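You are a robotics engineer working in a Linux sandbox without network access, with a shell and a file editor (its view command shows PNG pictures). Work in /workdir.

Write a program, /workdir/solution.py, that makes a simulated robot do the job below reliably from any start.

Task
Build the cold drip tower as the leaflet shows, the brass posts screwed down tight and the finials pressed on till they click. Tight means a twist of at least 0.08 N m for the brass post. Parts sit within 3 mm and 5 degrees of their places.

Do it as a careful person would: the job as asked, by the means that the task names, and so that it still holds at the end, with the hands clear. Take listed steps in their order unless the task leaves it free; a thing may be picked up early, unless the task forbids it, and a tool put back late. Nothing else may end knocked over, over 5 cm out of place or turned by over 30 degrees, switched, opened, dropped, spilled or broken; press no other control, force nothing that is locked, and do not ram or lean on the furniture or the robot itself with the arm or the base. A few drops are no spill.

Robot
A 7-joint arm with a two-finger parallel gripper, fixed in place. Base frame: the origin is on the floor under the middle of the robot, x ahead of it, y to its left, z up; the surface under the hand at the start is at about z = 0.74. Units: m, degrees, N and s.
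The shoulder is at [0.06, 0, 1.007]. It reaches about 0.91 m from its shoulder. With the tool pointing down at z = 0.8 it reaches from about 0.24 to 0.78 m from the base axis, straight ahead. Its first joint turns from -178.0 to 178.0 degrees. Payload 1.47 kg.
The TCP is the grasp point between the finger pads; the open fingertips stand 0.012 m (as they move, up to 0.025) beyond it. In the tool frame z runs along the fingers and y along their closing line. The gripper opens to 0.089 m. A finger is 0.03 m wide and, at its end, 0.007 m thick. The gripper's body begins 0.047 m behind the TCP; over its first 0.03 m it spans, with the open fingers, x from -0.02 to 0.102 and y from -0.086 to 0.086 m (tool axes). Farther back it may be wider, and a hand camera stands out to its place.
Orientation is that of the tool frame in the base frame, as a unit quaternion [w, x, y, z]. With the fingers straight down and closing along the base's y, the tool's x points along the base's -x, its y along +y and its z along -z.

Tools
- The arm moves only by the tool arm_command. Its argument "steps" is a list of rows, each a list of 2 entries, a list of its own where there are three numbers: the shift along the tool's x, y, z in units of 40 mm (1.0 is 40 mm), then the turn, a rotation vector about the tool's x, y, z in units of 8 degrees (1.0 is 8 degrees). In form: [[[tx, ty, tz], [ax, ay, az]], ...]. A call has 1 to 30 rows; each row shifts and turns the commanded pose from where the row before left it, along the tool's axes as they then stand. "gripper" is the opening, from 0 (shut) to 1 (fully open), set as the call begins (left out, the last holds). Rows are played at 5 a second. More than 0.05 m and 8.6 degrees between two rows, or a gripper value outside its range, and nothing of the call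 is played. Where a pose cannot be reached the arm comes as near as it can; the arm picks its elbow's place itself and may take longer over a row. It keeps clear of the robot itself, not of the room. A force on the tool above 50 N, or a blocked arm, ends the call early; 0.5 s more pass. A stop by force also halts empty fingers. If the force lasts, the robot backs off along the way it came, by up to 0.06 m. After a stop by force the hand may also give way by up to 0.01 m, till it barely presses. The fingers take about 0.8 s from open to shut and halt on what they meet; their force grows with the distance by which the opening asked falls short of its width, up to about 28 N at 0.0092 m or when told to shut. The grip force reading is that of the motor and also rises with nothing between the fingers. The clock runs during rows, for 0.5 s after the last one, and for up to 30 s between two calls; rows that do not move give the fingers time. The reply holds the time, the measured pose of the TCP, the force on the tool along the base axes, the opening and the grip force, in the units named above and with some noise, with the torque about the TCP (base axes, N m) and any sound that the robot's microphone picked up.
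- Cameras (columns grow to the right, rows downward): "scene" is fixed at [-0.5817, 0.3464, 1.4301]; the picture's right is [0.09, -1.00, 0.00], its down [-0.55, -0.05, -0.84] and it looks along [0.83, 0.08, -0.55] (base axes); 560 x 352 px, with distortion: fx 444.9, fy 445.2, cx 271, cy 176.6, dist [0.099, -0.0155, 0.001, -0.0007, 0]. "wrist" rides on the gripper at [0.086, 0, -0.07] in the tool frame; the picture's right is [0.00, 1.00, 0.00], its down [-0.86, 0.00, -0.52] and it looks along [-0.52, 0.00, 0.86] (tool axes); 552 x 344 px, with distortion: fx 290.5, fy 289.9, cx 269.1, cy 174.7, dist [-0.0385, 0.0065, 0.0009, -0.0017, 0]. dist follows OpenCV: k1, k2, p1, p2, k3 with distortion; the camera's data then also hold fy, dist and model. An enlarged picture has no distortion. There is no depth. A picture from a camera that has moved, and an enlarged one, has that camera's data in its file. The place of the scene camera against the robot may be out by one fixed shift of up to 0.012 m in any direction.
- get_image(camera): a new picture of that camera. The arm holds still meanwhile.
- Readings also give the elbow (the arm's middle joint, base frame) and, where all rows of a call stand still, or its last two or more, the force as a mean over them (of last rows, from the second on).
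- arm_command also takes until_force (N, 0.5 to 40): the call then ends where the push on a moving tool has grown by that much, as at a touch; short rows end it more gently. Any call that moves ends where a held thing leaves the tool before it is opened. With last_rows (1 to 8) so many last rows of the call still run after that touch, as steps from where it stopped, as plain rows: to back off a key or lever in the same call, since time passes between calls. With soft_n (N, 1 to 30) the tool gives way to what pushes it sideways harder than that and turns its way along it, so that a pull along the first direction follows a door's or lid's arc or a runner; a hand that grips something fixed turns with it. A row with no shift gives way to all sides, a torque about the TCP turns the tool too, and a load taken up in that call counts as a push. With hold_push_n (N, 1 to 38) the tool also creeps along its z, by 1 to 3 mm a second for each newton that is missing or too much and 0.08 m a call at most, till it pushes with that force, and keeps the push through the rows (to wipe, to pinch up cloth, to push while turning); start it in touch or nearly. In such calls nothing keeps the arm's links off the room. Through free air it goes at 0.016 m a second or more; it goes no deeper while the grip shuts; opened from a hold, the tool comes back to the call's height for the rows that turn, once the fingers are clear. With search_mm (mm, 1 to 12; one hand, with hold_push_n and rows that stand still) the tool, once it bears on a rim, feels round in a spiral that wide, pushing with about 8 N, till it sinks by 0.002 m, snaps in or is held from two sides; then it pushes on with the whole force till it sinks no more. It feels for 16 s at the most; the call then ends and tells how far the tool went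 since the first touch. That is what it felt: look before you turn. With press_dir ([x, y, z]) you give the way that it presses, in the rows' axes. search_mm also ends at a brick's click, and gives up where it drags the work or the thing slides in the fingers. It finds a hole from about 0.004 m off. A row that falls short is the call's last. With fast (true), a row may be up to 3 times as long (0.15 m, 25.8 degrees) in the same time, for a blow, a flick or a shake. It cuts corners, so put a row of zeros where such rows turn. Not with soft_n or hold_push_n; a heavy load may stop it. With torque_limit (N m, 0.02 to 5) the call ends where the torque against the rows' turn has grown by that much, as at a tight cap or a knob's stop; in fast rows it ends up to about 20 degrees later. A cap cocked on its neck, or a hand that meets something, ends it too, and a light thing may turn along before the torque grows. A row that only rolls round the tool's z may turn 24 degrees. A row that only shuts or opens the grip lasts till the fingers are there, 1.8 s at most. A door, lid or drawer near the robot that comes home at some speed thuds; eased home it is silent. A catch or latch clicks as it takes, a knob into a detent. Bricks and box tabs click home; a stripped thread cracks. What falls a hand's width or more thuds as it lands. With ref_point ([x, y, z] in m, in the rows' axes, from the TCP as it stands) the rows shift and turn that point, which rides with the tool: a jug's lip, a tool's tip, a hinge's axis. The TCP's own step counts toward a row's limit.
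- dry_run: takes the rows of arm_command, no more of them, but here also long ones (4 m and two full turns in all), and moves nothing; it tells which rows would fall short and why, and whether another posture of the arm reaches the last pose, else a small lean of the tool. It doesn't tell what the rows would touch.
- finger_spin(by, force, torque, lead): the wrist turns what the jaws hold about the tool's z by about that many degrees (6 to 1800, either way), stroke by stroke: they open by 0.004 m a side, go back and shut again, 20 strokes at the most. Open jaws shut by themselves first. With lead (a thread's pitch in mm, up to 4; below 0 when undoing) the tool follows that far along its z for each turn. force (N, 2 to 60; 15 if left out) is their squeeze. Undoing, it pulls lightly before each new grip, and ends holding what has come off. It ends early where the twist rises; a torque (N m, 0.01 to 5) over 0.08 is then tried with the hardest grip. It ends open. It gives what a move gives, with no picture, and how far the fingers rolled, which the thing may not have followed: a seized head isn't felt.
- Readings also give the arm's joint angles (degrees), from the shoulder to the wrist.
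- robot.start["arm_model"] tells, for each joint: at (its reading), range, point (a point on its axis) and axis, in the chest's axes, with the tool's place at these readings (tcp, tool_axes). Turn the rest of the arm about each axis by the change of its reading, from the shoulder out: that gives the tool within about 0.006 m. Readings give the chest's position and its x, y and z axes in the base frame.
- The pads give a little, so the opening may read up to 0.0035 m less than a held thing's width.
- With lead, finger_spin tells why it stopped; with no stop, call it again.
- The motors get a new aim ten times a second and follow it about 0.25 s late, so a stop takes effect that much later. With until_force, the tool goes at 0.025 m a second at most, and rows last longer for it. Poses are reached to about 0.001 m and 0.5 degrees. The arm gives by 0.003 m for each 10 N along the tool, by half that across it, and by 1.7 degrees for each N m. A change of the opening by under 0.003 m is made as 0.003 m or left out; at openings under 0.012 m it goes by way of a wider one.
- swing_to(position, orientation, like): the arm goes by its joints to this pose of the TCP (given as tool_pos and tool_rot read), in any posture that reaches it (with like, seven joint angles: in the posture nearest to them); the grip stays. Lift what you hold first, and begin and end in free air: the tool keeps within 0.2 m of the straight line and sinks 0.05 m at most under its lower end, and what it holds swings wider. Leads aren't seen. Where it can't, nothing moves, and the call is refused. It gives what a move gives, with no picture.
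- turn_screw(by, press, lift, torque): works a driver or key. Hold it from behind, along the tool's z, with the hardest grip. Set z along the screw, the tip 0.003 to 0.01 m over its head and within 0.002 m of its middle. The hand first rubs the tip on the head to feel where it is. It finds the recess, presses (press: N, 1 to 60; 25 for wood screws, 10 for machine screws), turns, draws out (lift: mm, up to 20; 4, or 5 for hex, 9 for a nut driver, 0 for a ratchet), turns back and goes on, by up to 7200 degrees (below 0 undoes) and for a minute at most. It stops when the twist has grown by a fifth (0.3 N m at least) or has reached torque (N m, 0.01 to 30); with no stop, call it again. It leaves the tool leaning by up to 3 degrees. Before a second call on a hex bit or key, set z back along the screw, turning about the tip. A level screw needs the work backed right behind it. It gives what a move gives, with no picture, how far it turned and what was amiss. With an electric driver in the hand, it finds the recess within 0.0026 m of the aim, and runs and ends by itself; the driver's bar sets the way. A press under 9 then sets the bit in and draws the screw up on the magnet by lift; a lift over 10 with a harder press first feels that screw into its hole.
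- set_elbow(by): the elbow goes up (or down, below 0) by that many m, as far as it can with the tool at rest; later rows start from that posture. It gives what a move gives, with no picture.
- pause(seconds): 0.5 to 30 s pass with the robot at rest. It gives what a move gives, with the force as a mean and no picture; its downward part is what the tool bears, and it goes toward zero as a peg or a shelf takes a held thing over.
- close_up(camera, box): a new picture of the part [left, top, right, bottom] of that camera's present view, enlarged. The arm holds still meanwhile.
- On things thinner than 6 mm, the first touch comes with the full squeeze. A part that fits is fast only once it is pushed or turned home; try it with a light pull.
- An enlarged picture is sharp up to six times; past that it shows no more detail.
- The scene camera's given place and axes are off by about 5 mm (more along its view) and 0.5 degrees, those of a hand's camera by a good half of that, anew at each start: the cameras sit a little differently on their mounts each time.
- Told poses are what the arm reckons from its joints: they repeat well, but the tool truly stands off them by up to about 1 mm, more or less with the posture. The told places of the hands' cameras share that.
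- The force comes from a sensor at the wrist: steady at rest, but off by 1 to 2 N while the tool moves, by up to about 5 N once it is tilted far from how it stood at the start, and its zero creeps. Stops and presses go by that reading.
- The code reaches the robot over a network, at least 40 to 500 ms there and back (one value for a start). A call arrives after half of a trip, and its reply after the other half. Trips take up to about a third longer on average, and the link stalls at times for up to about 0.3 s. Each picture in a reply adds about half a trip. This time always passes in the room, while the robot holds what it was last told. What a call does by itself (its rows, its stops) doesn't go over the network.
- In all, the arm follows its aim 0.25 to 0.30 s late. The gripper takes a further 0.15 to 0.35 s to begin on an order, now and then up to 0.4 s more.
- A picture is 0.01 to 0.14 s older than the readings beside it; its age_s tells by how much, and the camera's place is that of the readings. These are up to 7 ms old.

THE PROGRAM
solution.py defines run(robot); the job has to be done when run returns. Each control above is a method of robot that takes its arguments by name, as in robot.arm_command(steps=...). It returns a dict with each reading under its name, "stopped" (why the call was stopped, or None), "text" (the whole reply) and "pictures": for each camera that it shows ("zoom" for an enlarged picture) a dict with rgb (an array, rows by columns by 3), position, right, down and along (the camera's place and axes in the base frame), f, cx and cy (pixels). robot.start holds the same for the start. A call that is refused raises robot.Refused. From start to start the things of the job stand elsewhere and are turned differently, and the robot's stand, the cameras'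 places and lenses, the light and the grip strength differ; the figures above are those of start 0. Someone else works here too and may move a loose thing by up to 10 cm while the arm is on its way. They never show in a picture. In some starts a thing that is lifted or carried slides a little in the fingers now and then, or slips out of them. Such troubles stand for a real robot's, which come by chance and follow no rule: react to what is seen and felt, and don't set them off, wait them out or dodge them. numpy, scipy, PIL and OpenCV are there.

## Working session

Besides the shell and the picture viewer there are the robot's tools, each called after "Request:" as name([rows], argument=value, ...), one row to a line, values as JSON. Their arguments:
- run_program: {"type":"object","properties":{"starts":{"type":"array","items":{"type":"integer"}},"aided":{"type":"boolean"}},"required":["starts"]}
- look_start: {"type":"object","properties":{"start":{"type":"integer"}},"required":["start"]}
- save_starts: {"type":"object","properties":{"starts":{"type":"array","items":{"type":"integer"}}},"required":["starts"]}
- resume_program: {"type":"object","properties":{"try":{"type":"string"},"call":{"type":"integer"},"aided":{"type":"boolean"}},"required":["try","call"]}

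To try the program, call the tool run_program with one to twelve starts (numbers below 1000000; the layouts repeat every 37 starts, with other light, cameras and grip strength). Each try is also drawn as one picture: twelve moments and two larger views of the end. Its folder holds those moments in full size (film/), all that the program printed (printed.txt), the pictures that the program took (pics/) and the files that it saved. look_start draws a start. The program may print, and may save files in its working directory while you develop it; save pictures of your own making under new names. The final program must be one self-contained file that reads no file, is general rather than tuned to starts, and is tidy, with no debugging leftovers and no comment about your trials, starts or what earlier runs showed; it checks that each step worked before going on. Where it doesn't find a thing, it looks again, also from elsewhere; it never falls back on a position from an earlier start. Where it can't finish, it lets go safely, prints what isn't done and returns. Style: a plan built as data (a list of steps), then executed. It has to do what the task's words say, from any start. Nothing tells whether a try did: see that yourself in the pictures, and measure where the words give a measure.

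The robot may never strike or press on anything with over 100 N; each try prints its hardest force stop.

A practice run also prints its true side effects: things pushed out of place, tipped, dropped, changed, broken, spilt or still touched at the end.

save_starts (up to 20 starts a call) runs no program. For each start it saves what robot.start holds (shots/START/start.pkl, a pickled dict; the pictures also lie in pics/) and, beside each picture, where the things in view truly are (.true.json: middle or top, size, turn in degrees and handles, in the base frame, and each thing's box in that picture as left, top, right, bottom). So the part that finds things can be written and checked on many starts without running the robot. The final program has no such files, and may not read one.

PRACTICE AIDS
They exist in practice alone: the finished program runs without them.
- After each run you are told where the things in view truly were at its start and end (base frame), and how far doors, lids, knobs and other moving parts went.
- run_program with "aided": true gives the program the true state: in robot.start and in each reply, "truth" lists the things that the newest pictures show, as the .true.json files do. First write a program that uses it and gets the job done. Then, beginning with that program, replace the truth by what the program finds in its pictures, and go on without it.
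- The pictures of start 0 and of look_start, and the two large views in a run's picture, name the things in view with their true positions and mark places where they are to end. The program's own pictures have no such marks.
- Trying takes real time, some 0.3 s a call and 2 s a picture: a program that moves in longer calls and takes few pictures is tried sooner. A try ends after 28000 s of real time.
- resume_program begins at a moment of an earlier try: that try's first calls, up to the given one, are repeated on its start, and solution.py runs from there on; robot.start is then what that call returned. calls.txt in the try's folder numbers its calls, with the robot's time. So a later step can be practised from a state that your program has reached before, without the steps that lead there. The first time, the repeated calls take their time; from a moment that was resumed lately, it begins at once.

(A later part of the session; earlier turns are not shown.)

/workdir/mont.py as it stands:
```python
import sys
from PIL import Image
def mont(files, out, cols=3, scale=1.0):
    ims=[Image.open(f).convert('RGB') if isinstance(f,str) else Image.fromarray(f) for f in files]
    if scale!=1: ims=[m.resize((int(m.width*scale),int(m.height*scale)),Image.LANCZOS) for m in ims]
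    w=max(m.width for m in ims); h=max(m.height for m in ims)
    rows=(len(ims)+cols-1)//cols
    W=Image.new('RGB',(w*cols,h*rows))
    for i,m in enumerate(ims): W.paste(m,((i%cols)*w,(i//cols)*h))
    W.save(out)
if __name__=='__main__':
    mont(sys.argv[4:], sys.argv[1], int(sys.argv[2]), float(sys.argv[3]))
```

View /tmp/m.png

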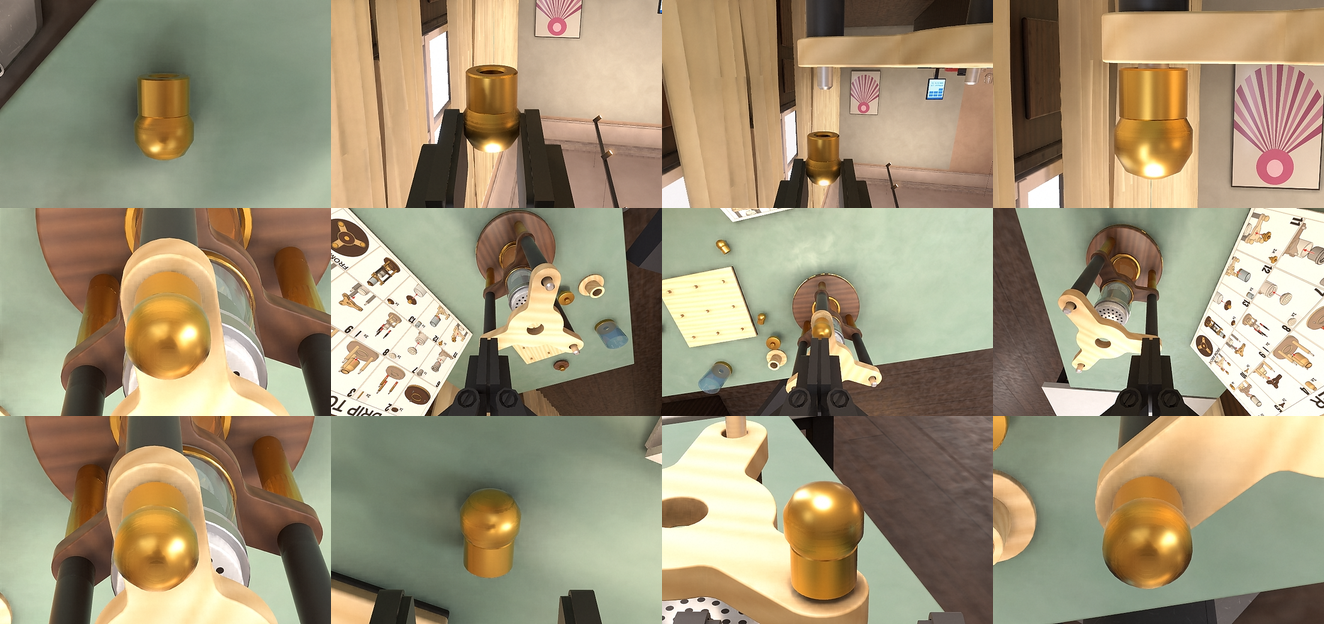

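Request:
run_program(starts=[231,247,262,278,303,316])

```text
start 231: the program ran to its end; ended at 1415 s after 579 calls; force stops 0; side effects: none; picture: runs/050_start231/film.png
truly, at the start (base frame, m): black post middle [0.143, 0.75, 0.816], turned -39.0 degrees; black post middle [0.198, 0.706, 0.816], turned -39.0 degrees; black post middle [0.252, 0.662, 0.816], turned -39.0 degrees; walnut yoke middle [0.564, 0.232, 0.746], turned -114.0 degrees; maple yoke middle [0.694, 0.111, 0.746], turned 41.0 degrees; amber flask middle [0.271, 0.229, 0.776], turned -90.0 degrees; brew cylinder middle [0.477, 0.05, 0.774], turned -63.0 degrees; steel sieve middle [0.556, -0.018, 0.761], turned 10.0 degrees; china spreader middle [0.367, 0.153, 0.748], turned 91.0 degrees; drip valve middle [0.21, 0.455, 0.764], turned 19.0 degrees; water cylinder middle [0.393, 0.517, 0.774], turned 130.0 degrees; walnut lid middle [-0.075, 0.593, 0.754], turned 131.0 degrees; brass post middle [0.102, 0.699, 0.807], turned -39.0 degrees; brass finial middle [0.276, 0.496, 0.75], turned -129.0 degrees; brass post middle [0.157, 0.655, 0.807], turned -39.0 degrees; brass finial middle [0.021, 0.674, 0.75], turned 144.0 degrees
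truly, at the end (base frame, m): black post middle [0.37, 0.308, 0.928], turned 16.0 degrees; black post middle [0.294, 0.383, 0.928], turned 157.0 degrees; black post middle [0.397, 0.412, 0.928], turned -115.0 degrees; walnut yoke middle [0.365, 0.379, 0.858], turned -44.0 degrees; maple yoke middle [0.339, 0.371, 0.975], turned 75.0 degrees; amber flask middle [0.353, 0.368, 0.8], turned -95.0 degrees; brew cylinder middle [0.354, 0.368, 0.884], turned -15.0 degrees; steel sieve middle [0.353, 0.368, 0.906], turned 63.0 degrees; china spreader middle [0.353, 0.367, 0.928], turned 119.0 degrees; drip valve middle [0.353, 0.368, 0.976], turned -10.0 degrees; water cylinder middle [0.353, 0.368, 1.024], turned 68.0 degrees; walnut lid middle [0.353, 0.368, 1.066], turned 86.0 degrees; brass post middle [0.37, 0.308, 0.82], turned 168.0 degrees; brass finial middle [0.294, 0.383, 0.996], turned 161.0 degrees; brass post middle [0.294, 0.383, 0.82], turned -56.0 degrees; brass finial middle [0.37, 0.308, 0.996], turned 41.0 degrees
The tower is built.

start 247: the program ran to its end; ended at 1576 s after 630 calls; force stops 0; side effects: none; picture: runs/050_start247/film.png
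truly, at the start (base frame, m): black post middle [0.205, 0.742, 0.816], turned -45.0 degrees; black post middle [0.255, 0.693, 0.816], turned -45.0 degrees; black post middle [0.304, 0.643, 0.816], turned -45.0 degrees; walnut yoke middle [0.642, 0.363, 0.746], turned 43.0 degrees; maple yoke middle [0.666, 0.043, 0.746], turned -76.0 degrees; amber flask middle [0.479, 0.239, 0.776], turned 101.0 degrees; brew cylinder middle [0.337, 0.228, 0.774], turned 147.0 degrees; steel sieve middle [0.573, 0.166, 0.761], turned 142.0 degrees; china spreader middle [0.439, 0.144, 0.748], turned -157.0 degrees; drip valve middle [0.12, 0.476, 0.764], turned 116.0 degrees; water cylinder middle [0.078, 0.796, 0.774], turned -75.0 degrees; walnut lid middle [0.064, 0.543, 0.754], turned -127.0 degrees; brass post middle [0.159, 0.696, 0.807], turned -45.0 degrees; brass finial middle [0.303, 0.575, 0.75], turned 126.0 degrees; brass post middle [0.209, 0.647, 0.807], turned -45.0 degrees; brass finial middle [0.272, 0.297, 0.75], turned -140.0 degrees
truly, at the end (base frame, m): black post middle [0.405, 0.343, 0.928], turned -3.0 degrees; black post middle [0.328, 0.417, 0.928], turned 112.0 degrees; black post middle [0.431, 0.448, 0.928], turned 150.0 degrees; walnut yoke middle [0.399, 0.414, 0.858], turned -44.0 degrees; maple yoke middle [0.399, 0.415, 0.975], turned -44.0 degrees; amber flask middle [0.388, 0.402, 0.8], turned 114.0 degrees; brew cylinder middle [0.389, 0.404, 0.884], turned 176.0 degrees; steel sieve middle [0.389, 0.404, 0.906], turned -180.0 degrees; china spreader middle [0.388, 0.403, 0.928], turned -125.0 degrees; drip valve middle [0.389, 0.404, 0.976], turned -79.0 degrees; water cylinder middle [0.389, 0.403, 1.024], turned -38.0 degrees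; walnut lid middle [0.388, 0.402, 1.066], turned -162.0 degrees; brass post middle [0.405, 0.343, 0.82], turned 165.0 degrees; brass finial middle [0.405, 0.343, 0.996], turned -53.0 degrees; brass post middle [0.328, 0.418, 0.82], turned -64.0 degrees; brass finial middle [0.431, 0.448, 0.996], turned -30.0 degrees
Trying to put the finial at corner 2: the finial needs another hold.
Trying to put the valve: the fingers didn't close on the valve as meant.
The tower is built.

start 262: the program ran to its end; ended at 2342 s after 877 calls; force stops 0; side effects: none; picture: runs/050_start262/film.png
truly, at the start (base frame, m): black post middle [0.272, 0.617, 0.816], turned -41.0 degrees; black post middle [0.325, 0.571, 0.816], turned -41.0 degrees; black post middle [0.377, 0.525, 0.816], turned -41.0 degrees; walnut yoke middle [0.669, 0.153, 0.746], turned 143.0 degrees; maple yoke middle [0.799, -0.021, 0.746], turned -170.0 degrees; amber flask middle [0.626, 0.316, 0.776], turned -100.0 degrees; brew cylinder middle [0.516, 0.114, 0.774], turned -110.0 degrees; steel sieve middle [0.6, -0.068, 0.761], turned 60.0 degrees; china spreader middle [0.305, 0.192, 0.748], turned 142.0 degrees; drip valve middle [0.494, 0.475, 0.764], turned 79.0 degrees; water cylinder middle [0.358, 0.362, 0.774], turned 103.0 degrees; walnut lid middle [0.109, 0.628, 0.754], turned -8.0 degrees; brass post middle [0.229, 0.569, 0.807], turned -41.0 degrees; brass finial middle [0.426, 0.581, 0.75], turned 134.0 degrees; brass post middle [0.282, 0.522, 0.807], turned -41.0 degrees; brass finial middle [0.104, 0.446, 0.75], turned -152.0 degrees
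truly, at the end (base frame, m): black post middle [0.476, 0.202, 0.928], turned -136.0 degrees; black post middle [0.504, 0.306, 0.928], turned -72.0 degrees; black post middle [0.4, 0.278, 0.928], turned -66.0 degrees; walnut yoke middle [0.444, 0.266, 0.858], turned 75.0 degrees; maple yoke middle [0.464, 0.247, 0.975], turned -165.0 degrees; amber flask middle [0.46, 0.262, 0.8], turned -87.0 degrees; brew cylinder middle [0.46, 0.262, 0.884], turned -84.0 degrees; steel sieve middle [0.459, 0.262, 0.906], turned 107.0 degrees; china spreader middle [0.46, 0.262, 0.928], turned 164.0 degrees; drip valve middle [0.459, 0.262, 0.976], turned 57.0 degrees; water cylinder middle [0.46, 0.262, 1.024], turned 69.0 degrees; walnut lid middle [0.46, 0.262, 1.066], turned -72.0 degrees; brass post middle [0.4, 0.278, 0.82], turned -69.0 degrees; brass finial middle [0.476, 0.202, 0.996], turned 64.0 degrees; brass post middle [0.476, 0.202, 0.82], turned 64.0 degrees; brass finial middle [0.4, 0.278, 0.996], turned 150.0 degrees
Trying to put the brass post at corner 3: the brass post slipped out of the fingers.
Trying to put the black post at corner 3: the black post slid through the fingers.
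Trying to put the black post at corner 3: the black post isn't seen in its place.
Trying to put the finial at corner 3: the finial slipped out of the fingers.
Trying to put the finial at corner 3: the finial slipped out of the fingers.
The tower is built.

start 278: the program ran to its end; ended at 1804 s after 715 calls; force stops 0; side effects: none; picture: runs/050_start278/film.png
truly, at the start (base frame, m): black post middle [0.527, 0.349, 0.816], turned -96.0 degrees; black post middle [0.521, 0.279, 0.816], turned -96.0 degrees; black post middle [0.514, 0.21, 0.816], turned -96.0 degrees; walnut yoke middle [0.445, -0.197, 0.746], turned 49.0 degrees; maple yoke middle [0.644, -0.383, 0.746], turned 93.0 degrees; amber flask middle [0.309, -0.156, 0.776], turned -81.0 degrees; brew cylinder middle [0.301, -0.292, 0.774], turned -134.0 degrees; steel sieve middle [0.419, -0.422, 0.761], turned 63.0 degrees; china spreader middle [0.381, -0.51, 0.748], turned -69.0 degrees; drip valve middle [0.25, 0.085, 0.764], turned 39.0 degrees; water cylinder middle [0.254, 0.292, 0.774], turned 130.0 degrees; walnut lid middle [0.359, 0.475, 0.754], turned -2.0 degrees; brass post middle [0.463, 0.355, 0.807], turned -96.0 degrees; brass finial middle [0.269, 0.479, 0.75], turned -12.0 degrees; brass post middle [0.456, 0.286, 0.807], turned -96.0 degrees; brass finial middle [0.431, 0.438, 0.75], turned -153.0 degrees
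truly, at the end (base frame, m): black post middle [0.378, 0.064, 0.928], turned -124.0 degrees; black post middle [0.472, 0.011, 0.928], turned -128.0 degrees; black post middle [0.379, -0.043, 0.928], turned -136.0 degrees; walnut yoke middle [0.401, 0.024, 0.858], turned 30.0 degrees; maple yoke middle [0.402, -0.003, 0.975], turned 150.0 degrees; amber flask middle [0.41, 0.01, 0.8], turned -52.0 degrees; brew cylinder middle [0.41, 0.011, 0.884], turned -82.0 degrees; steel sieve middle [0.41, 0.011, 0.906], turned 115.0 degrees; china spreader middle [0.41, 0.011, 0.928], turned 3.0 degrees; drip valve middle [0.41, 0.011, 0.976], turned 146.0 degrees; water cylinder middle [0.41, 0.011, 1.024], turned 70.0 degrees; walnut lid middle [0.409, 0.011, 1.066], turned -61.0 degrees; brass post middle [0.379, 0.064, 0.82], turned -107.0 degrees; brass finial middle [0.378, 0.064, 0.996], turned 115.0 degrees; brass post middle [0.379, -0.043, 0.82], turned -110.0 degrees; brass finial middle [0.379, -0.043, 0.996], turned 111.0 degrees
Trying to put the spreader: the fingers didn't close on the spreader as meant.
Trying to put the finial at corner 3: the finial slipped out of the fingers.
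Trying to put the valve: the valve slipped out of the fingers.
The tower is built.

start 303: the program ran to its end; ended at 1623 s after 617 calls; force stops 0; side effects: none; picture: runs/050_start303/film.png
truly, at the start (base frame, m): black post middle [0.511, 0.239, 0.816], turned -87.0 degrees; black post middle [0.515, 0.169, 0.816], turned -87.0 degrees; black post middle [0.518, 0.1, 0.816], turned -87.0 degrees; walnut yoke middle [0.526, -0.332, 0.746], turned -70.0 degrees; maple yoke middle [0.526, -0.623, 0.746], turned 142.0 degrees; amber flask middle [0.258, -0.515, 0.776], turned 46.0 degrees; brew cylinder middle [0.351, -0.379, 0.774], turned 17.0 degrees; steel sieve middle [0.389, -0.458, 0.761], turned -94.0 degrees; china spreader middle [0.557, -0.479, 0.748], turned 163.0 degrees; drip valve middle [0.248, -0.236, 0.764], turned 109.0 degrees; water cylinder middle [0.283, 0.197, 0.774], turned -20.0 degrees; walnut lid middle [0.253, -0.083, 0.754], turned 146.0 degrees; brass post middle [0.446, 0.236, 0.807], turned -87.0 degrees; brass finial middle [0.565, 0.165, 0.75], turned 159.0 degrees; brass post middle [0.45, 0.167, 0.807], turned -87.0 degrees; brass finial middle [0.299, 0.307, 0.75], turned 95.0 degrees
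truly, at the end (base frame, m): black post middle [0.472, -0.14, 0.928], turned -138.0 degrees; black post middle [0.38, -0.194, 0.928], turned -140.0 degrees; black post middle [0.379, -0.086, 0.928], turned -120.0 degrees; walnut yoke middle [0.427, -0.139, 0.858], turned -90.0 degrees; maple yoke middle [0.403, -0.126, 0.975], turned 30.0 degrees; amber flask middle [0.41, -0.14, 0.8], turned 113.0 degrees; brew cylinder middle [0.411, -0.14, 0.884], turned 48.0 degrees; steel sieve middle [0.411, -0.139, 0.906], turned -64.0 degrees; china spreader middle [0.41, -0.14, 0.928], turned -177.0 degrees; drip valve middle [0.41, -0.14, 0.976], turned 138.0 degrees; water cylinder middle [0.411, -0.14, 1.024], turned -93.0 degrees; walnut lid middle [0.41, -0.14, 1.066], turned 180.0 degrees; brass post middle [0.38, -0.086, 0.82], turned -132.0 degrees; brass finial middle [0.472, -0.14, 0.996], turned 45.0 degrees; brass post middle [0.379, -0.193, 0.82], turned -130.0 degrees; brass finial middle [0.38, -0.194, 0.996], turned -125.0 degrees
Trying to put the water cylinder: the fingers didn't close on the water cylinder as meant.
The tower is built.

start 316: the program ran to its end; ended at 1942 s after 731 calls; force stops 0; side effects: none; picture: runs/050_start316/film.png
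truly, at the start (base frame, m): black post middle [0.22, 0.643, 0.816], turned -37.0 degrees; black post middle [0.276, 0.601, 0.816], turned -37.0 degrees; black post middle [0.332, 0.559, 0.816], turned -37.0 degrees; walnut yoke middle [0.6, 0.19, 0.746], turned -34.0 degrees; maple yoke middle [0.857, 0.192, 0.746], turned 10.0 degrees; amber flask middle [0.71, 0.025, 0.776], turned 131.0 degrees; brew cylinder middle [0.544, 0.046, 0.774], turned 105.0 degrees; steel sieve middle [0.582, -0.114, 0.761], turned -46.0 degrees; china spreader middle [0.706, -0.142, 0.748], turned -134.0 degrees; drip valve middle [0.312, 0.377, 0.764], turned -69.0 degrees; water cylinder middle [0.475, 0.118, 0.774], turned -149.0 degrees; walnut lid middle [0.276, 0.215, 0.754], turned 156.0 degrees; brass post middle [0.181, 0.591, 0.807], turned -37.0 degrees; brass finial middle [0.048, 0.389, 0.75], turned 179.0 degrees; brass post middle [0.237, 0.549, 0.807], turned -37.0 degrees; brass finial middle [0.377, 0.53, 0.75], turned -94.0 degrees
truly, at the end (base frame, m): black post middle [0.461, 0.342, 0.928], turned -72.0 degrees; black post middle [0.438, 0.237, 0.928], turned -79.0 degrees; black post middle [0.359, 0.31, 0.928], turned -55.0 degrees; walnut yoke middle [0.43, 0.308, 0.858], turned -42.0 degrees; maple yoke middle [0.404, 0.3, 0.975], turned 78.0 degrees; amber flask middle [0.419, 0.296, 0.8], turned 174.0 degrees; brew cylinder middle [0.42, 0.296, 0.884], turned 135.0 degrees; steel sieve middle [0.42, 0.297, 0.906], turned 5.0 degrees; china spreader middle [0.419, 0.296, 0.928], turned -87.0 degrees; drip valve middle [0.419, 0.296, 0.976], turned -61.0 degrees; water cylinder middle [0.42, 0.296, 1.024], turned -130.0 degrees; walnut lid middle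 [0.42, 0.296, 1.066], turned 175.0 degrees; brass post middle [0.358, 0.31, 0.82], turned -65.0 degrees; brass finial middle [0.438, 0.237, 0.996], turned -176.0 degrees; brass post middle [0.437, 0.237, 0.82], turned -70.0 degrees; brass finial middle [0.461, 0.342, 0.996], turned 35.0 degrees
Trying to put the brass post at corner 1: the brass post isn't seen in its place.
Trying to put the finial at corner 2: the finial slipped out of the fingers.
Trying to put the finial at corner 2: the finial slipped out of the fingers.
Trying to put the finial at corner 3: the finial slipped out of the fingers.
Trying to put the finial at corner 3: the finial slipped out of the fingers.
The tower is built.
```

```bash
cd /workdir && ls runs/050_start316/film; files=""; for r in runs/049_start* runs/050_start*; do f=$(ls $r/pics/*_zoom.png | sort -V | tail -2 | head -1); files="$files $f"; cmp $r/solution.py solution.py; done; echo $files; python3 mont.py /tmp/m.png 3 0.85 $files
```

```text
00_0s.png
01_45s.png
02_83s.png
03_160s.png
04_244s.png
05_382s.png
06_587s.png
07_896s.png
08_1171s.png
09_1455s.png
10_1738s.png
11_1942s.png
runs/049_start150/pics/613_zoom.png runs/049_start165/pics/808_zoom.png runs/049_start182/pics/721_zoom.png runs/049_start200/pics/647_zoom.png runs/049_start211/pics/683_zoom.png runs/049_start223/pics/644_zoom.png runs/050_start231/pics/623_zoom.png runs/050_start247/pics/679_zoom.png runs/050_start262/pics/933_zoom.png runs/050_start278/pics/767_zoom.png runs/050_start303/pics/667_zoom.png runs/050_start316/pics/786_zoom.png
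```

View /tmp/m.png

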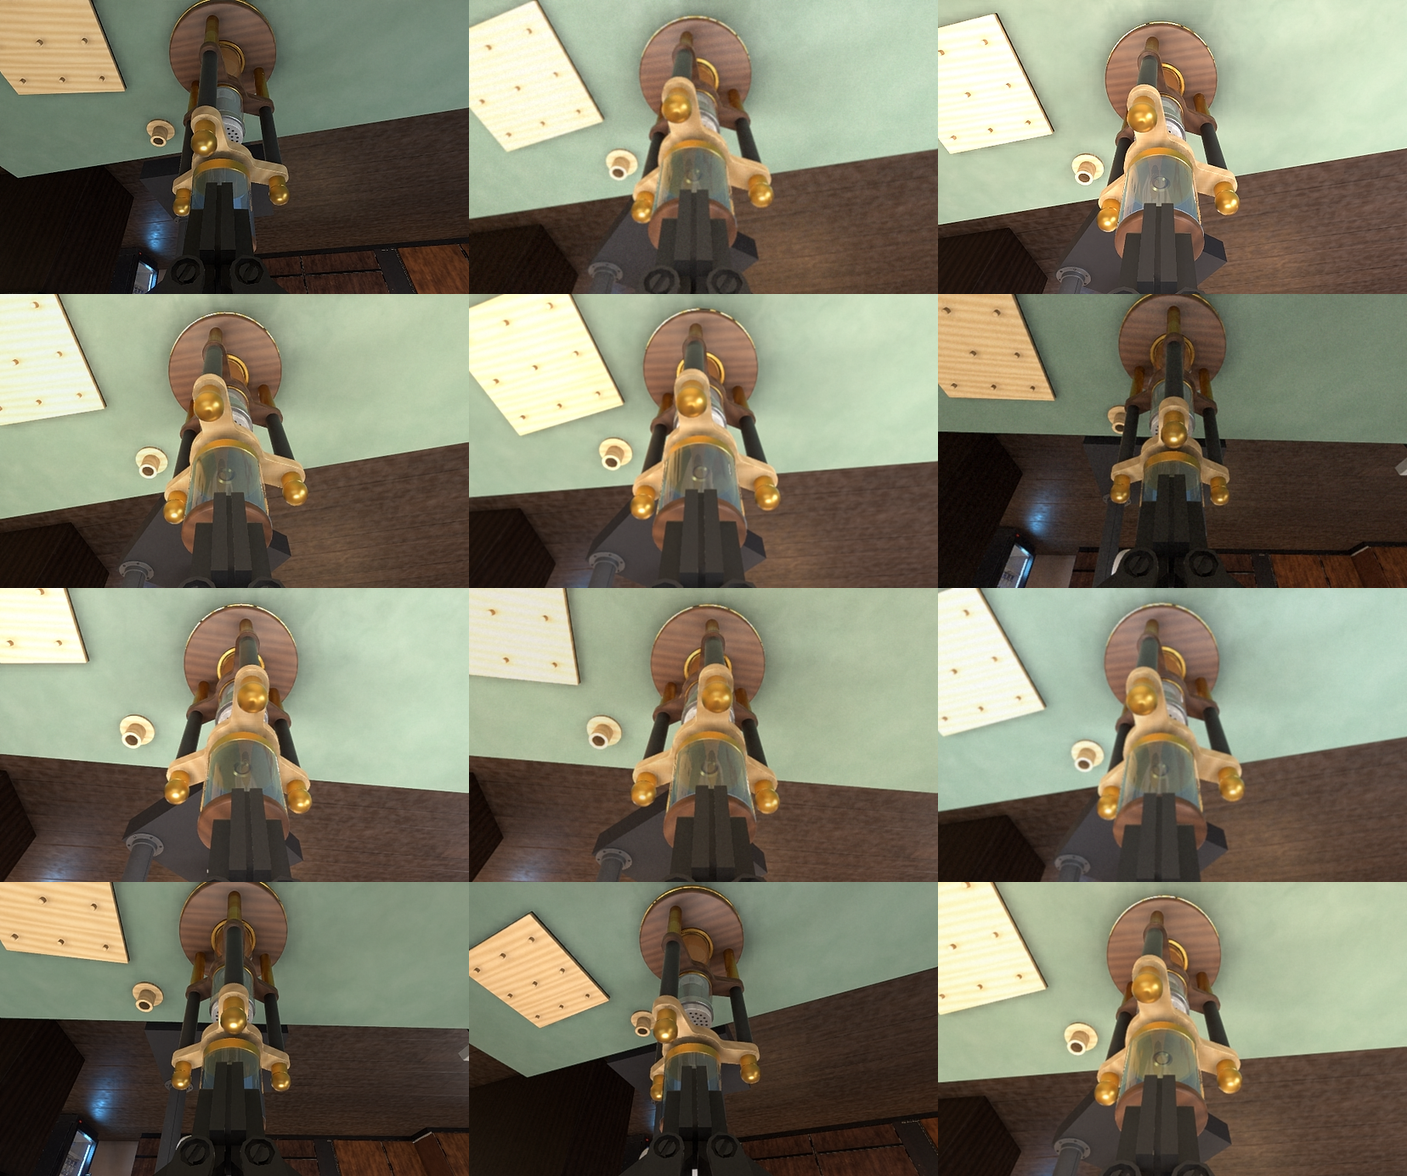

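```bash
cd /workdir && sed -n 1,420p solution.py
```

```text
"""Builds the cold drip tower of the leaflet.

The wrist camera finds every thing by matching the edges of a model of it. The steps of PLAN are then done
one by one: look again, choose a hold that is free at both ends, carry, set down by touch, check.
Lengths are in metres and angles in degrees, except that shapes and holds are written in millimetres.
"""
from collections import Counter, namedtuple
from contextlib import suppress
from copy import copy
from dataclasses import dataclass, replace
from functools import cache, cached_property, partial
from itertools import cycle, islice, product
from time import process_time

import cv2
import numpy as np
from scipy.ndimage import maximum_filter1d, uniform_filter1d
from scipy.spatial.transform import Rotation, Slerp

cv2.setNumThreads(1)

MM = 0.001
TABLE = 0.74
X, Y, Z = np.eye(3)


# ---------------------------------------------------------------- poses (4 x 4 matrices)

def shift(offset):
    pose = np.eye(4)
    pose[:3, 3] = offset
    return pose


def turn(axis, degrees=1.0):
    pose = np.eye(4)
    pose[:3, :3] = Rotation.from_rotvec(np.radians(degrees) * np.asarray(axis)).as_matrix()
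    return pose


def inverse(pose):
    return np.linalg.inv(pose)


def carry(poses, points):
    """The points as moved by a pose, or by each of several."""
    return points @ np.swapaxes(poses[..., :3, :3], -1, -2) + poses[..., None, :3, 3]


def local(pose, points):
    """The points in the frame of the pose."""
    return (points - pose[:3, 3]) @ pose[:3, :3]


def dot(a, b):
    return np.einsum("...i,...i->...", a, b)


def norm(vectors):
    return np.sqrt(dot(vectors, vectors))


def unit(vectors):
    return vectors / np.maximum(norm(vectors), 1e-12)[..., None]


def rotation_vector(start, end):
    return Rotation.from_matrix(start[:3, :3].T @ end[:3, :3]).as_rotvec(degrees=True)


def angle(a, b):
    return np.degrees(np.arccos(np.clip(dot(unit(a), unit(b)), -1, 1)))


def azimuth_of(vector):
    return np.degrees(np.arctan2(vector[1], vector[0]))


def spread_out(items, count):
    """About that many of the items, from all over them."""
    return items[np.arange(len(items)) * 0.618 % 1 * len(items) < count]


def spaced(start, end, step):
    """Middles of equal pieces, none longer than step, of the line from start to end."""
    count = max(1, int(np.ceil(np.linalg.norm(np.subtract(end, start)) / step)))
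    return np.linspace(start, end, 2 * count + 1)[1::2]


# ---------------------------------------------------------------- solids

class Outline:
    """Signed distance to closed plane curves, negative inside."""
    MARGIN = 100

    def __init__(self, loops):
        corners = np.vstack(loops)
        self.cell = max(0.25, float(np.ptp(corners, axis=0).max()) / 500)
        self.low = corners.min(0) - self.MARGIN
        size = ((corners.max(0) + self.MARGIN - self.low) / self.cell).astype(int)
        inside = np.zeros(size[::-1], np.uint8)
        cv2.fillPoly(inside, [np.int32(16 * (loop - self.low) / self.cell) for loop in loops], 1, shift=4)
        outer, inner = (cv2.distanceTransform(m, cv2.DIST_L2, 5) for m in (1 - inside, inside))
        self.table = np.int16(np.round(20 * (outer - inner + inside)))

    def __call__(self, a, b):
        column, row = ((v / (MM * self.cell) + float(0.5 - low / self.cell)).clip(0, size - 1).astype(np.int32)
                       for v, low, size in zip((a, b), self.low, self.table.shape[::-1]))
        return self.table.take(row * self.table.shape[1] + column) * np.float32(MM * self.cell / 20)


class Piece:
    """A simple solid. Each short bit of its `edges` is four vectors: place, run, and the normals of the two faces."""

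    @cached_property
    def ball(self):
        """The centre and the radius of a ball round it."""
        points = self.edges[:, 0] * MM
        centre = (points.min(0) + points.max(0)) / 2
        return centre, norm(points - centre).max()

    def blocks(self, points, rays):
        """Whether the ray from each of the points meets it."""
        centre, reach = self.ball
        nearest = dot(centre - points, rays)
        near = (norm(points + nearest[:, None] * rays - centre) < reach) & (nearest > -reach)
        if near.any():
            steps = np.float32(nearest[near, None] + spaced(-reach, reach, max(0.0025, reach / 25))).clip(0)
            probes = np.float32(points[near].T)[..., None] + steps * np.float32(rays[near].T)[..., None]
            near[near] = self.distance(np.moveaxis(probes, 0, -1)).min(1) < -0.0001
        return near


class Turned(Piece):
    """A body of revolution about z; the profile (r, z) runs with the material on its left."""

    def __init__(self, profile, place=np.eye(4), glass=False):
        profile = np.array(profile, float)
        self.place, self.glass = place, glass
        self.outline = Outline([profile, profile * [-1, 1]])
        step = np.clip(np.ptp(profile, axis=0).max() / 20, 1.5, 4)
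        normals = unit(np.diff(profile, axis=0))[:, ::-1] * [1, -1]
        edges = []
        for corner, before, after in zip(profile[1:], normals, normals[1:]):
            around = spaced(0, 2 * np.pi, min(step / corner[0], 0.4))
            level = self.swept([2 * np.pi * corner[0] / len(around), 0], around + np.pi / 2)
            edges.append([self.swept(corner, around), level, self.swept(before, around), self.swept(after, around)])
        around, half = np.radians(np.arange(0, 360, 7.5)), np.radians(3.75)
        for start, end, normal in zip(profile, profile[1:], normals):
            points = spaced(start, end, step)
            for point in points:
                edges.append([self.swept(point, around), self.swept((end - start) / len(points), around),
                              self.swept(normal, around - half), self.swept(normal, around + half)])
        self.edges = np.concatenate([np.stack(edge, 1) for edge in edges])

    @staticmethod
    def swept(point, around):
        return np.column_stack([point[0] * np.cos(around), point[0] * np.sin(around), point[1] + 0 * around])

    def distance(self, points):
        return self.outline(np.sqrt(points[..., 0] ** 2 + points[..., 1] ** 2), points[..., 2])


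class Slab(Piece):
    """A plate from z = 0 to its thickness; the loops (x, y) run with the material on their left."""

    def __init__(self, loops, thickness, place=np.eye(4)):
        loops = [np.array(loop, float) for loop in loops]
        self.place, self.half, self.glass = place, thickness * MM / 2, False
        self.outline = Outline(loops)
        step = max(3, np.ptp(loops[0], axis=0).max() / 40)
        edges = []
        for loop in loops:
            corners = np.column_stack([loop, np.zeros(len(loop))])
            ends = np.roll(corners, -1, axis=0)
            normals = np.cross(unit(ends - corners), Z)
            for start, end, normal, before in zip(corners, ends, normals, np.roll(normals, 1, axis=0)):
                points, heights = spaced(start, end, step), spaced(0, thickness, step)
                for point in points:
                    edges.append([point, (end - start) / len(points), normal, -Z])
                    edges.append([point + thickness * Z, (end - start) / len(points), normal, Z])
                edges += [[start + z * Z, thickness / len(heights) * Z, before, normal] for z in heights]
        self.edges = np.array(edges)

    def distance(self, points):
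        beside = self.outline(points[..., 0], points[..., 1])
        above = np.abs(points[..., 2] - self.half) - self.half
        return np.minimum(np.maximum(beside, above), 0) + np.sqrt(beside.clip(0) ** 2 + above.clip(0) ** 2)


class Shape:
    """A solid made of pieces, and of faint ones that aren't looked for in pictures.

    It looks the same after a turn by `period` about z (0: after any turn).
    """

    def __init__(self, *pieces, faint=(), period=0):
        self.pieces, self.period = (*pieces, *faint), period
        edges = []
        for piece in pieces:
            placed = piece.edges @ piece.place[:3, :3].T
            placed[:, 0] = placed[:, 0] * MM + piece.place[:3, 3]
            edges.append(placed)
        self.points, self.ways, *self.normals = np.concatenate(edges).transpose(1, 0, 2)
        self.sharp = angle(*self.normals) > 35
        self.outward = unit(sum(self.normals))
        self.skin = self.points[np.unique(np.round(self.points / 0.006), axis=0, return_index=True)[1]]
        self.core = 0.35 * self.skin.mean(0) + 0.65 * spread_out(self.skin, 17)
        self.filling = 0.15 * self.skin.mean(0) + 0.85 * spread_out(self.skin, 50)
        self.height = self.points[:, 2].max()
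        self.radius = norm(self.points[:, :2]).max()
        self.size = np.hypot(2 * self.radius, self.height)

    def distance(self, points):
        return np.min([piece.distance(local(piece.place, points)) for piece in self.pieces], axis=0)

    def resting(self, tilt, spin=0):
        """Its pose on a level support at z = 0, with its middle over the origin."""
        pose = turn(Y, tilt) @ turn(Z, spin) @ shift(-self.height / 2 * Z)
        return shift(-carry(pose, self.points)[:, 2].min() * Z) @ pose

    @cached_property
    def stable_tilts(self):
        """The tilts at which it stays on a level support; upright comes first."""
        tilts = [0]
        if not self.period:
            section = np.float32([norm(self.points[:, :2]), self.points[:, 2]]).T
            hull = cv2.approxPolyDP(cv2.convexHull(np.vstack([section, section * np.float32([-1, 1])])), 3e-4, True)
            mass = [0, self.skin[:, 2].mean()]
            for start, end in zip(hull[:, 0], np.roll(hull[:, 0], -1, axis=0)):
                way = unit(end - start)
                tilt = np.degrees(np.arctan2(abs(way[1]), way[0]))
                footing = min(way @ (mass - start), way @ (end - mass))
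                if way[1] > -0.01 and way[0] < 0.99 and footing > 0.08 * self.resting(tilt)[2, 3]:
                    tilts.append(tilt)
        return tilts

    @cache
    def attitudes(self, tilt, step):
        """Resting poses, `step` degrees apart, that give all the ways it can look at that tilt."""
        yaws = spaced(0, 360, step / max(np.sin(np.radians(tilt)), 1e-6))
        return [turn(Z, yaw) @ self.resting(tilt, spin - yaw) for yaw in yaws for spin in spaced(0, self.period, step)]


@dataclass(eq=False)
class Thing:
    """A shape in a place; the origin of a part is the middle of its foot."""
    kind: str
    pose: np.ndarray

    @property
    def shape(self):
        return SHAPES[self.kind]

    @property
    def middle(self):
        return self.pose[:3, 3] + self.pose[:3, 2] * self.shape.height / 2

    @property
    def skin(self):
        return carry(self.pose, self.shape.skin)

    def distance(self, points):
        return self.shape.distance(local(self.pose, points))


def arc(radius, first, last, centre=(0, 0)):
    around = np.radians(spaced(first, last, min(20, 170 / radius)))
    return np.column_stack([np.cos(around), np.sin(around)]) * radius + centre


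def rectangle(left, near, right, far):
    return [(left, near), (right, near), (right, far), (left, far)]


def pegs(radius, height, feet):
    peg = Turned([(0, 0), (radius, 0), (radius, height - 1), (radius - 1, height), (0, height)])
    for foot in feet:
        peg.place = shift(np.array(foot) * MM)
        yield copy(peg)


def post(shoulder):
    top = shoulder + 23
    return Shape(Turned([(0, 14), (4.5, 14), (4.5, 0), (8.4, 0), (9, 0.6), (9, shoulder - 0.6), (8.4, shoulder),
                         (4, shoulder), (4, top - 2), (2.5, top), (0, top)]))


def yoke(bore):
    arm = np.vstack([arc(31.5, -60, -24.4), [(28.7, -13), (62, -13)], arc(13, -90, 90, (62, 0)),
                     [(62, 13), (28.7, 13)], arc(31.5, 24.4, 60)])
    thirds = [turn(Z, degrees)[:2, :2].T for degrees in (0, 120, 240)]
    holes = [arc(5, 360, 0, (62, 0)) @ third for third in thirds]
    return Shape(Slab([np.vstack([arm @ third for third in thirds]), arc(bore, 360, 0), *holes], 12), period=120)


CORNERS = [turn(Z, degrees) @ shift(62 * MM * X) for degrees in (0, 120, 240)]
SHAPES = {
    "base": Shape(Turned([(0, 0), (85, 0), (85, 22.5), (83.5, 24), (34.8, 24), (34.8, 30), (31, 30), (30, 24),
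                          (0, 24)]),
                  *pegs(4, 13.2, [corner[:3, 3] / MM + 24 * Z for corner in CORNERS]), period=120),
    "rack": Shape(Slab([rectangle(-100, -95, 100, 95)], 12),
                  faint=pegs(3.7, 8, product((-70, 0, 70), (-65, 0, 65), [12])), period=180),
    "leaflet": Shape(Slab([rectangle(-210, 0, 210, 300)], 3, turn(X, 60)),
                     Slab([rectangle(-210, 0, 210, 186)], 2), period=360),
    "robot": Shape(Turned([(0, 0), (70, 0), (70, 180), (95, 220), (95, 320), (0, 320)])),
    "headroom": Shape(Turned([(0, 0), (50, 0), (50, 130), (0, 130)])),  # kept free while a part may be on the tower
    "cup": Shape(Turned([(0, 0), (30, 0), (30, 7), (16, 7), (16, 37), (10.5, 37), (10.5, 7), (0, 7)])),
    "brass post": post(88),
    "black post": post(105),
    "walnut yoke": yoke(17.7),
    "maple yoke": yoke(9.8),
    "flask": Shape(Turned([(0, 0), (26.5, 0), (28, 1.5), (28, 45.5), (20, 62), (20, 72), (17.3, 72), (17, 62),
                           (0, 62)])),
    "brew cylinder": Shape(Turned([(0, 0), (16.5, 0), (16.5, 15), (27, 15), (27, 69), (23.6, 69), (23.6, 19),
                                   (0, 19)], glass=True),
                           Turned([(27, 20), (27, 18), (27.5, 18), (27.5, 23), (27, 23), (27, 20)])),
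    "sieve": Shape(Turned([(0, 0), (20.3, 0), (22, 2), (22, 34), (27, 34), (27, 43), (19.5, 43), (18.4, 42),
                           (18.2, 3), (0, 3)])),
    "spreader": Shape(Turned([(0, 0), (17.5, 0), (17.5, 8), (24, 8), (24, 17), (0, 17)])),
    "finial": Shape(Turned([(0, 12), (4.3, 12), (4.3, 1.2), (5.5, 0), (8.5, 0), (9, 0.5), (9, 12.5), (8.5, 12.5),
                            (10.5, 16.5), (10.5, 22), (8, 27), (3.5, 29), (0, 29)])),
    "valve": Shape(Turned([(0, 0), (1.5, 0), (3, 13), (8, 13), (9, 14), (9, 30), (19, 30), (19, 38.4), (18.4, 39),
                           (6, 39), (6, 47.5), (4.5, 49), (0, 49)])),
    "water cylinder": Shape(Turned([(7, 5), (7, 0), (29, 0), (29, 10), (7, 10), (7, 5)]),
                            Turned([(29, 10), (29, 68), (26.3, 68), (26.3, 10)], glass=True)),
    "lid": Shape(Turned([(0, 0), (25, 0), (25, 6.6), (28.9, 6.6), (28.9, 11.8), (28, 13), (8, 13), (10, 19), (10, 27),
                         (8, 29), (0, 29)])),
}


# ---------------------------------------------------------------- the hand

FINGER = np.array([(0, 0), (8, 0), (8, -19), (13, -19), (14, -36), (24, -40), (34, -55), (34, -75), (0, -75)]) * MM
FINGER_HALF_WIDTH = 0.016
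WIDEST = 0.089


def fingertip(opening):
    """How far the fingertips stand beyond the TCP: they swing on links of 55 mm."""
    return np.sqrt(0.055 ** 2 - (opening / 2 - 0.0089) ** 2) - 0.0294


def finger_sections(opening, outline, count):
    """Sections through both fingers, in the tool frame."""
    y, z = (outline + [opening / 2, fingertip(opening)]).T
    return np.array([np.column_stack([x + 0 * y, side * y, z]) for side in (-1, 1)
                     for x in np.linspace(-FINGER_HALF_WIDTH, FINGER_HALF_WIDTH, count)])


# ---------------------------------------------------------------- pictures

class View:
    """An undistorted picture of the wrist camera; `mount` corrects the camera's told place."""

    def __init__(self, picture, tool, opening, mount):
        self.rgb = np.uint8(picture["rgb"])
        self.f, self.centre = picture["f"], np.array([picture["cx"], picture["cy"]])
        self.told, self.mount = camera_pose(picture), mount
        self.pose = self.told @ mount
        self.fields = {}
        blocked = np.ones(self.rgb.shape[:2], np.uint8)
        blocked[3:-3, 3:-3] = 0
        grown = FINGER + 0.001 * np.sign(FINGER - [0.004, -0.01])
        for section in carry(tool, finger_sections(opening, grown, 17)):
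            cv2.fillPoly(blocked, [np.int32(self.project(section))], 1)
        self.open = cv2.dilate(blocked, np.ones((5, 5))) == 0

    @property
    def eye(self):
        return self.pose[:3, 3]

    def project(self, points):
        points = local(self.pose, points)
        return points[..., :2] / points[..., 2:].clip(0.01) * self.f + self.centre

    def project_shifted(self, points, offsets):
        """The points' pixels after each of many shifts."""
        x, y, z = (np.float32(shifts)[:, None] + np.float32(places)
                   for shifts, places in zip((offsets @ self.pose[:3, :3]).T, local(self.pose, points).T))
        scale = np.float32(self.f) / z.clip(0.01)
        return np.moveaxis([x * scale, y * scale] + np.float32(self.centre)[:, None, None], 0, -1)

    def across(self, points, ways):
        """Vectors in the picture, square to the edges that run through these points and as long as they look."""
        return (self.project(points + MM * ways) - self.project(points))[:, ::-1] * [1, -1]

    def pixel_size(self, point):
        return max(0.01, (point - self.eye) @ self.pose[:3, 2]) / self.f

    def shows(self, points):
        return lookup(self.open, self.project(points))

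    def edge_field(self, scale):
        """Per pixel: the doubled direction of its edge, as long as the edge is clear, and whether it is in sight."""
        if scale not in self.fields:
            small = cv2.resize(np.float32(self.rgb), None, fx=1 / scale, fy=1 / scale, interpolation=cv2.INTER_AREA)
            small = cv2.GaussianBlur(np.sqrt(small + 20), (0, 0), 0.7)
            small -= 0.6 * small.mean(2, keepdims=True)
            gx, gy = (cv2.Sobel(small, -1, *order, scale=0.125) for order in ((1, 0), (0, 1)))
            xx, yy, xy = (cv2.GaussianBlur((a * b).sum(2), (0, 0), 0.7) for a, b in ((gx, gx), (gy, gy), (gx, gy)))
            energy = xx + yy + 4 * np.percentile(xx + yy, 30) + 0.0015
            sight = cv2.resize(np.float32(self.open), small.shape[1::-1], interpolation=cv2.INTER_AREA) > 0.99
            field = np.dstack([xx - yy, 2 * xy, energy]) * (sight / energy)[..., None]
            self.fields[scale] = np.int8(np.round(100 * field))
        return self.fields[scale]

    def without(self, things):
        """The same view with the pixels of these things out of sight."""
        view, free = copy(self), np.uint8(self.open)
        for thing in things:
            if self.shows(thing.skin).any():
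                cv2.fillConvexPoly(free, cv2.convexHull(np.int32(self.project(thing.skin) + 0.5)), 0)
        view.open = cv2.erode(free, np.ones((3, 3))) > 0
        return view

    @cached_property
    def soft(self):
        """The picture at half its size."""
        return cv2.pyrDown(self.rgb)
```

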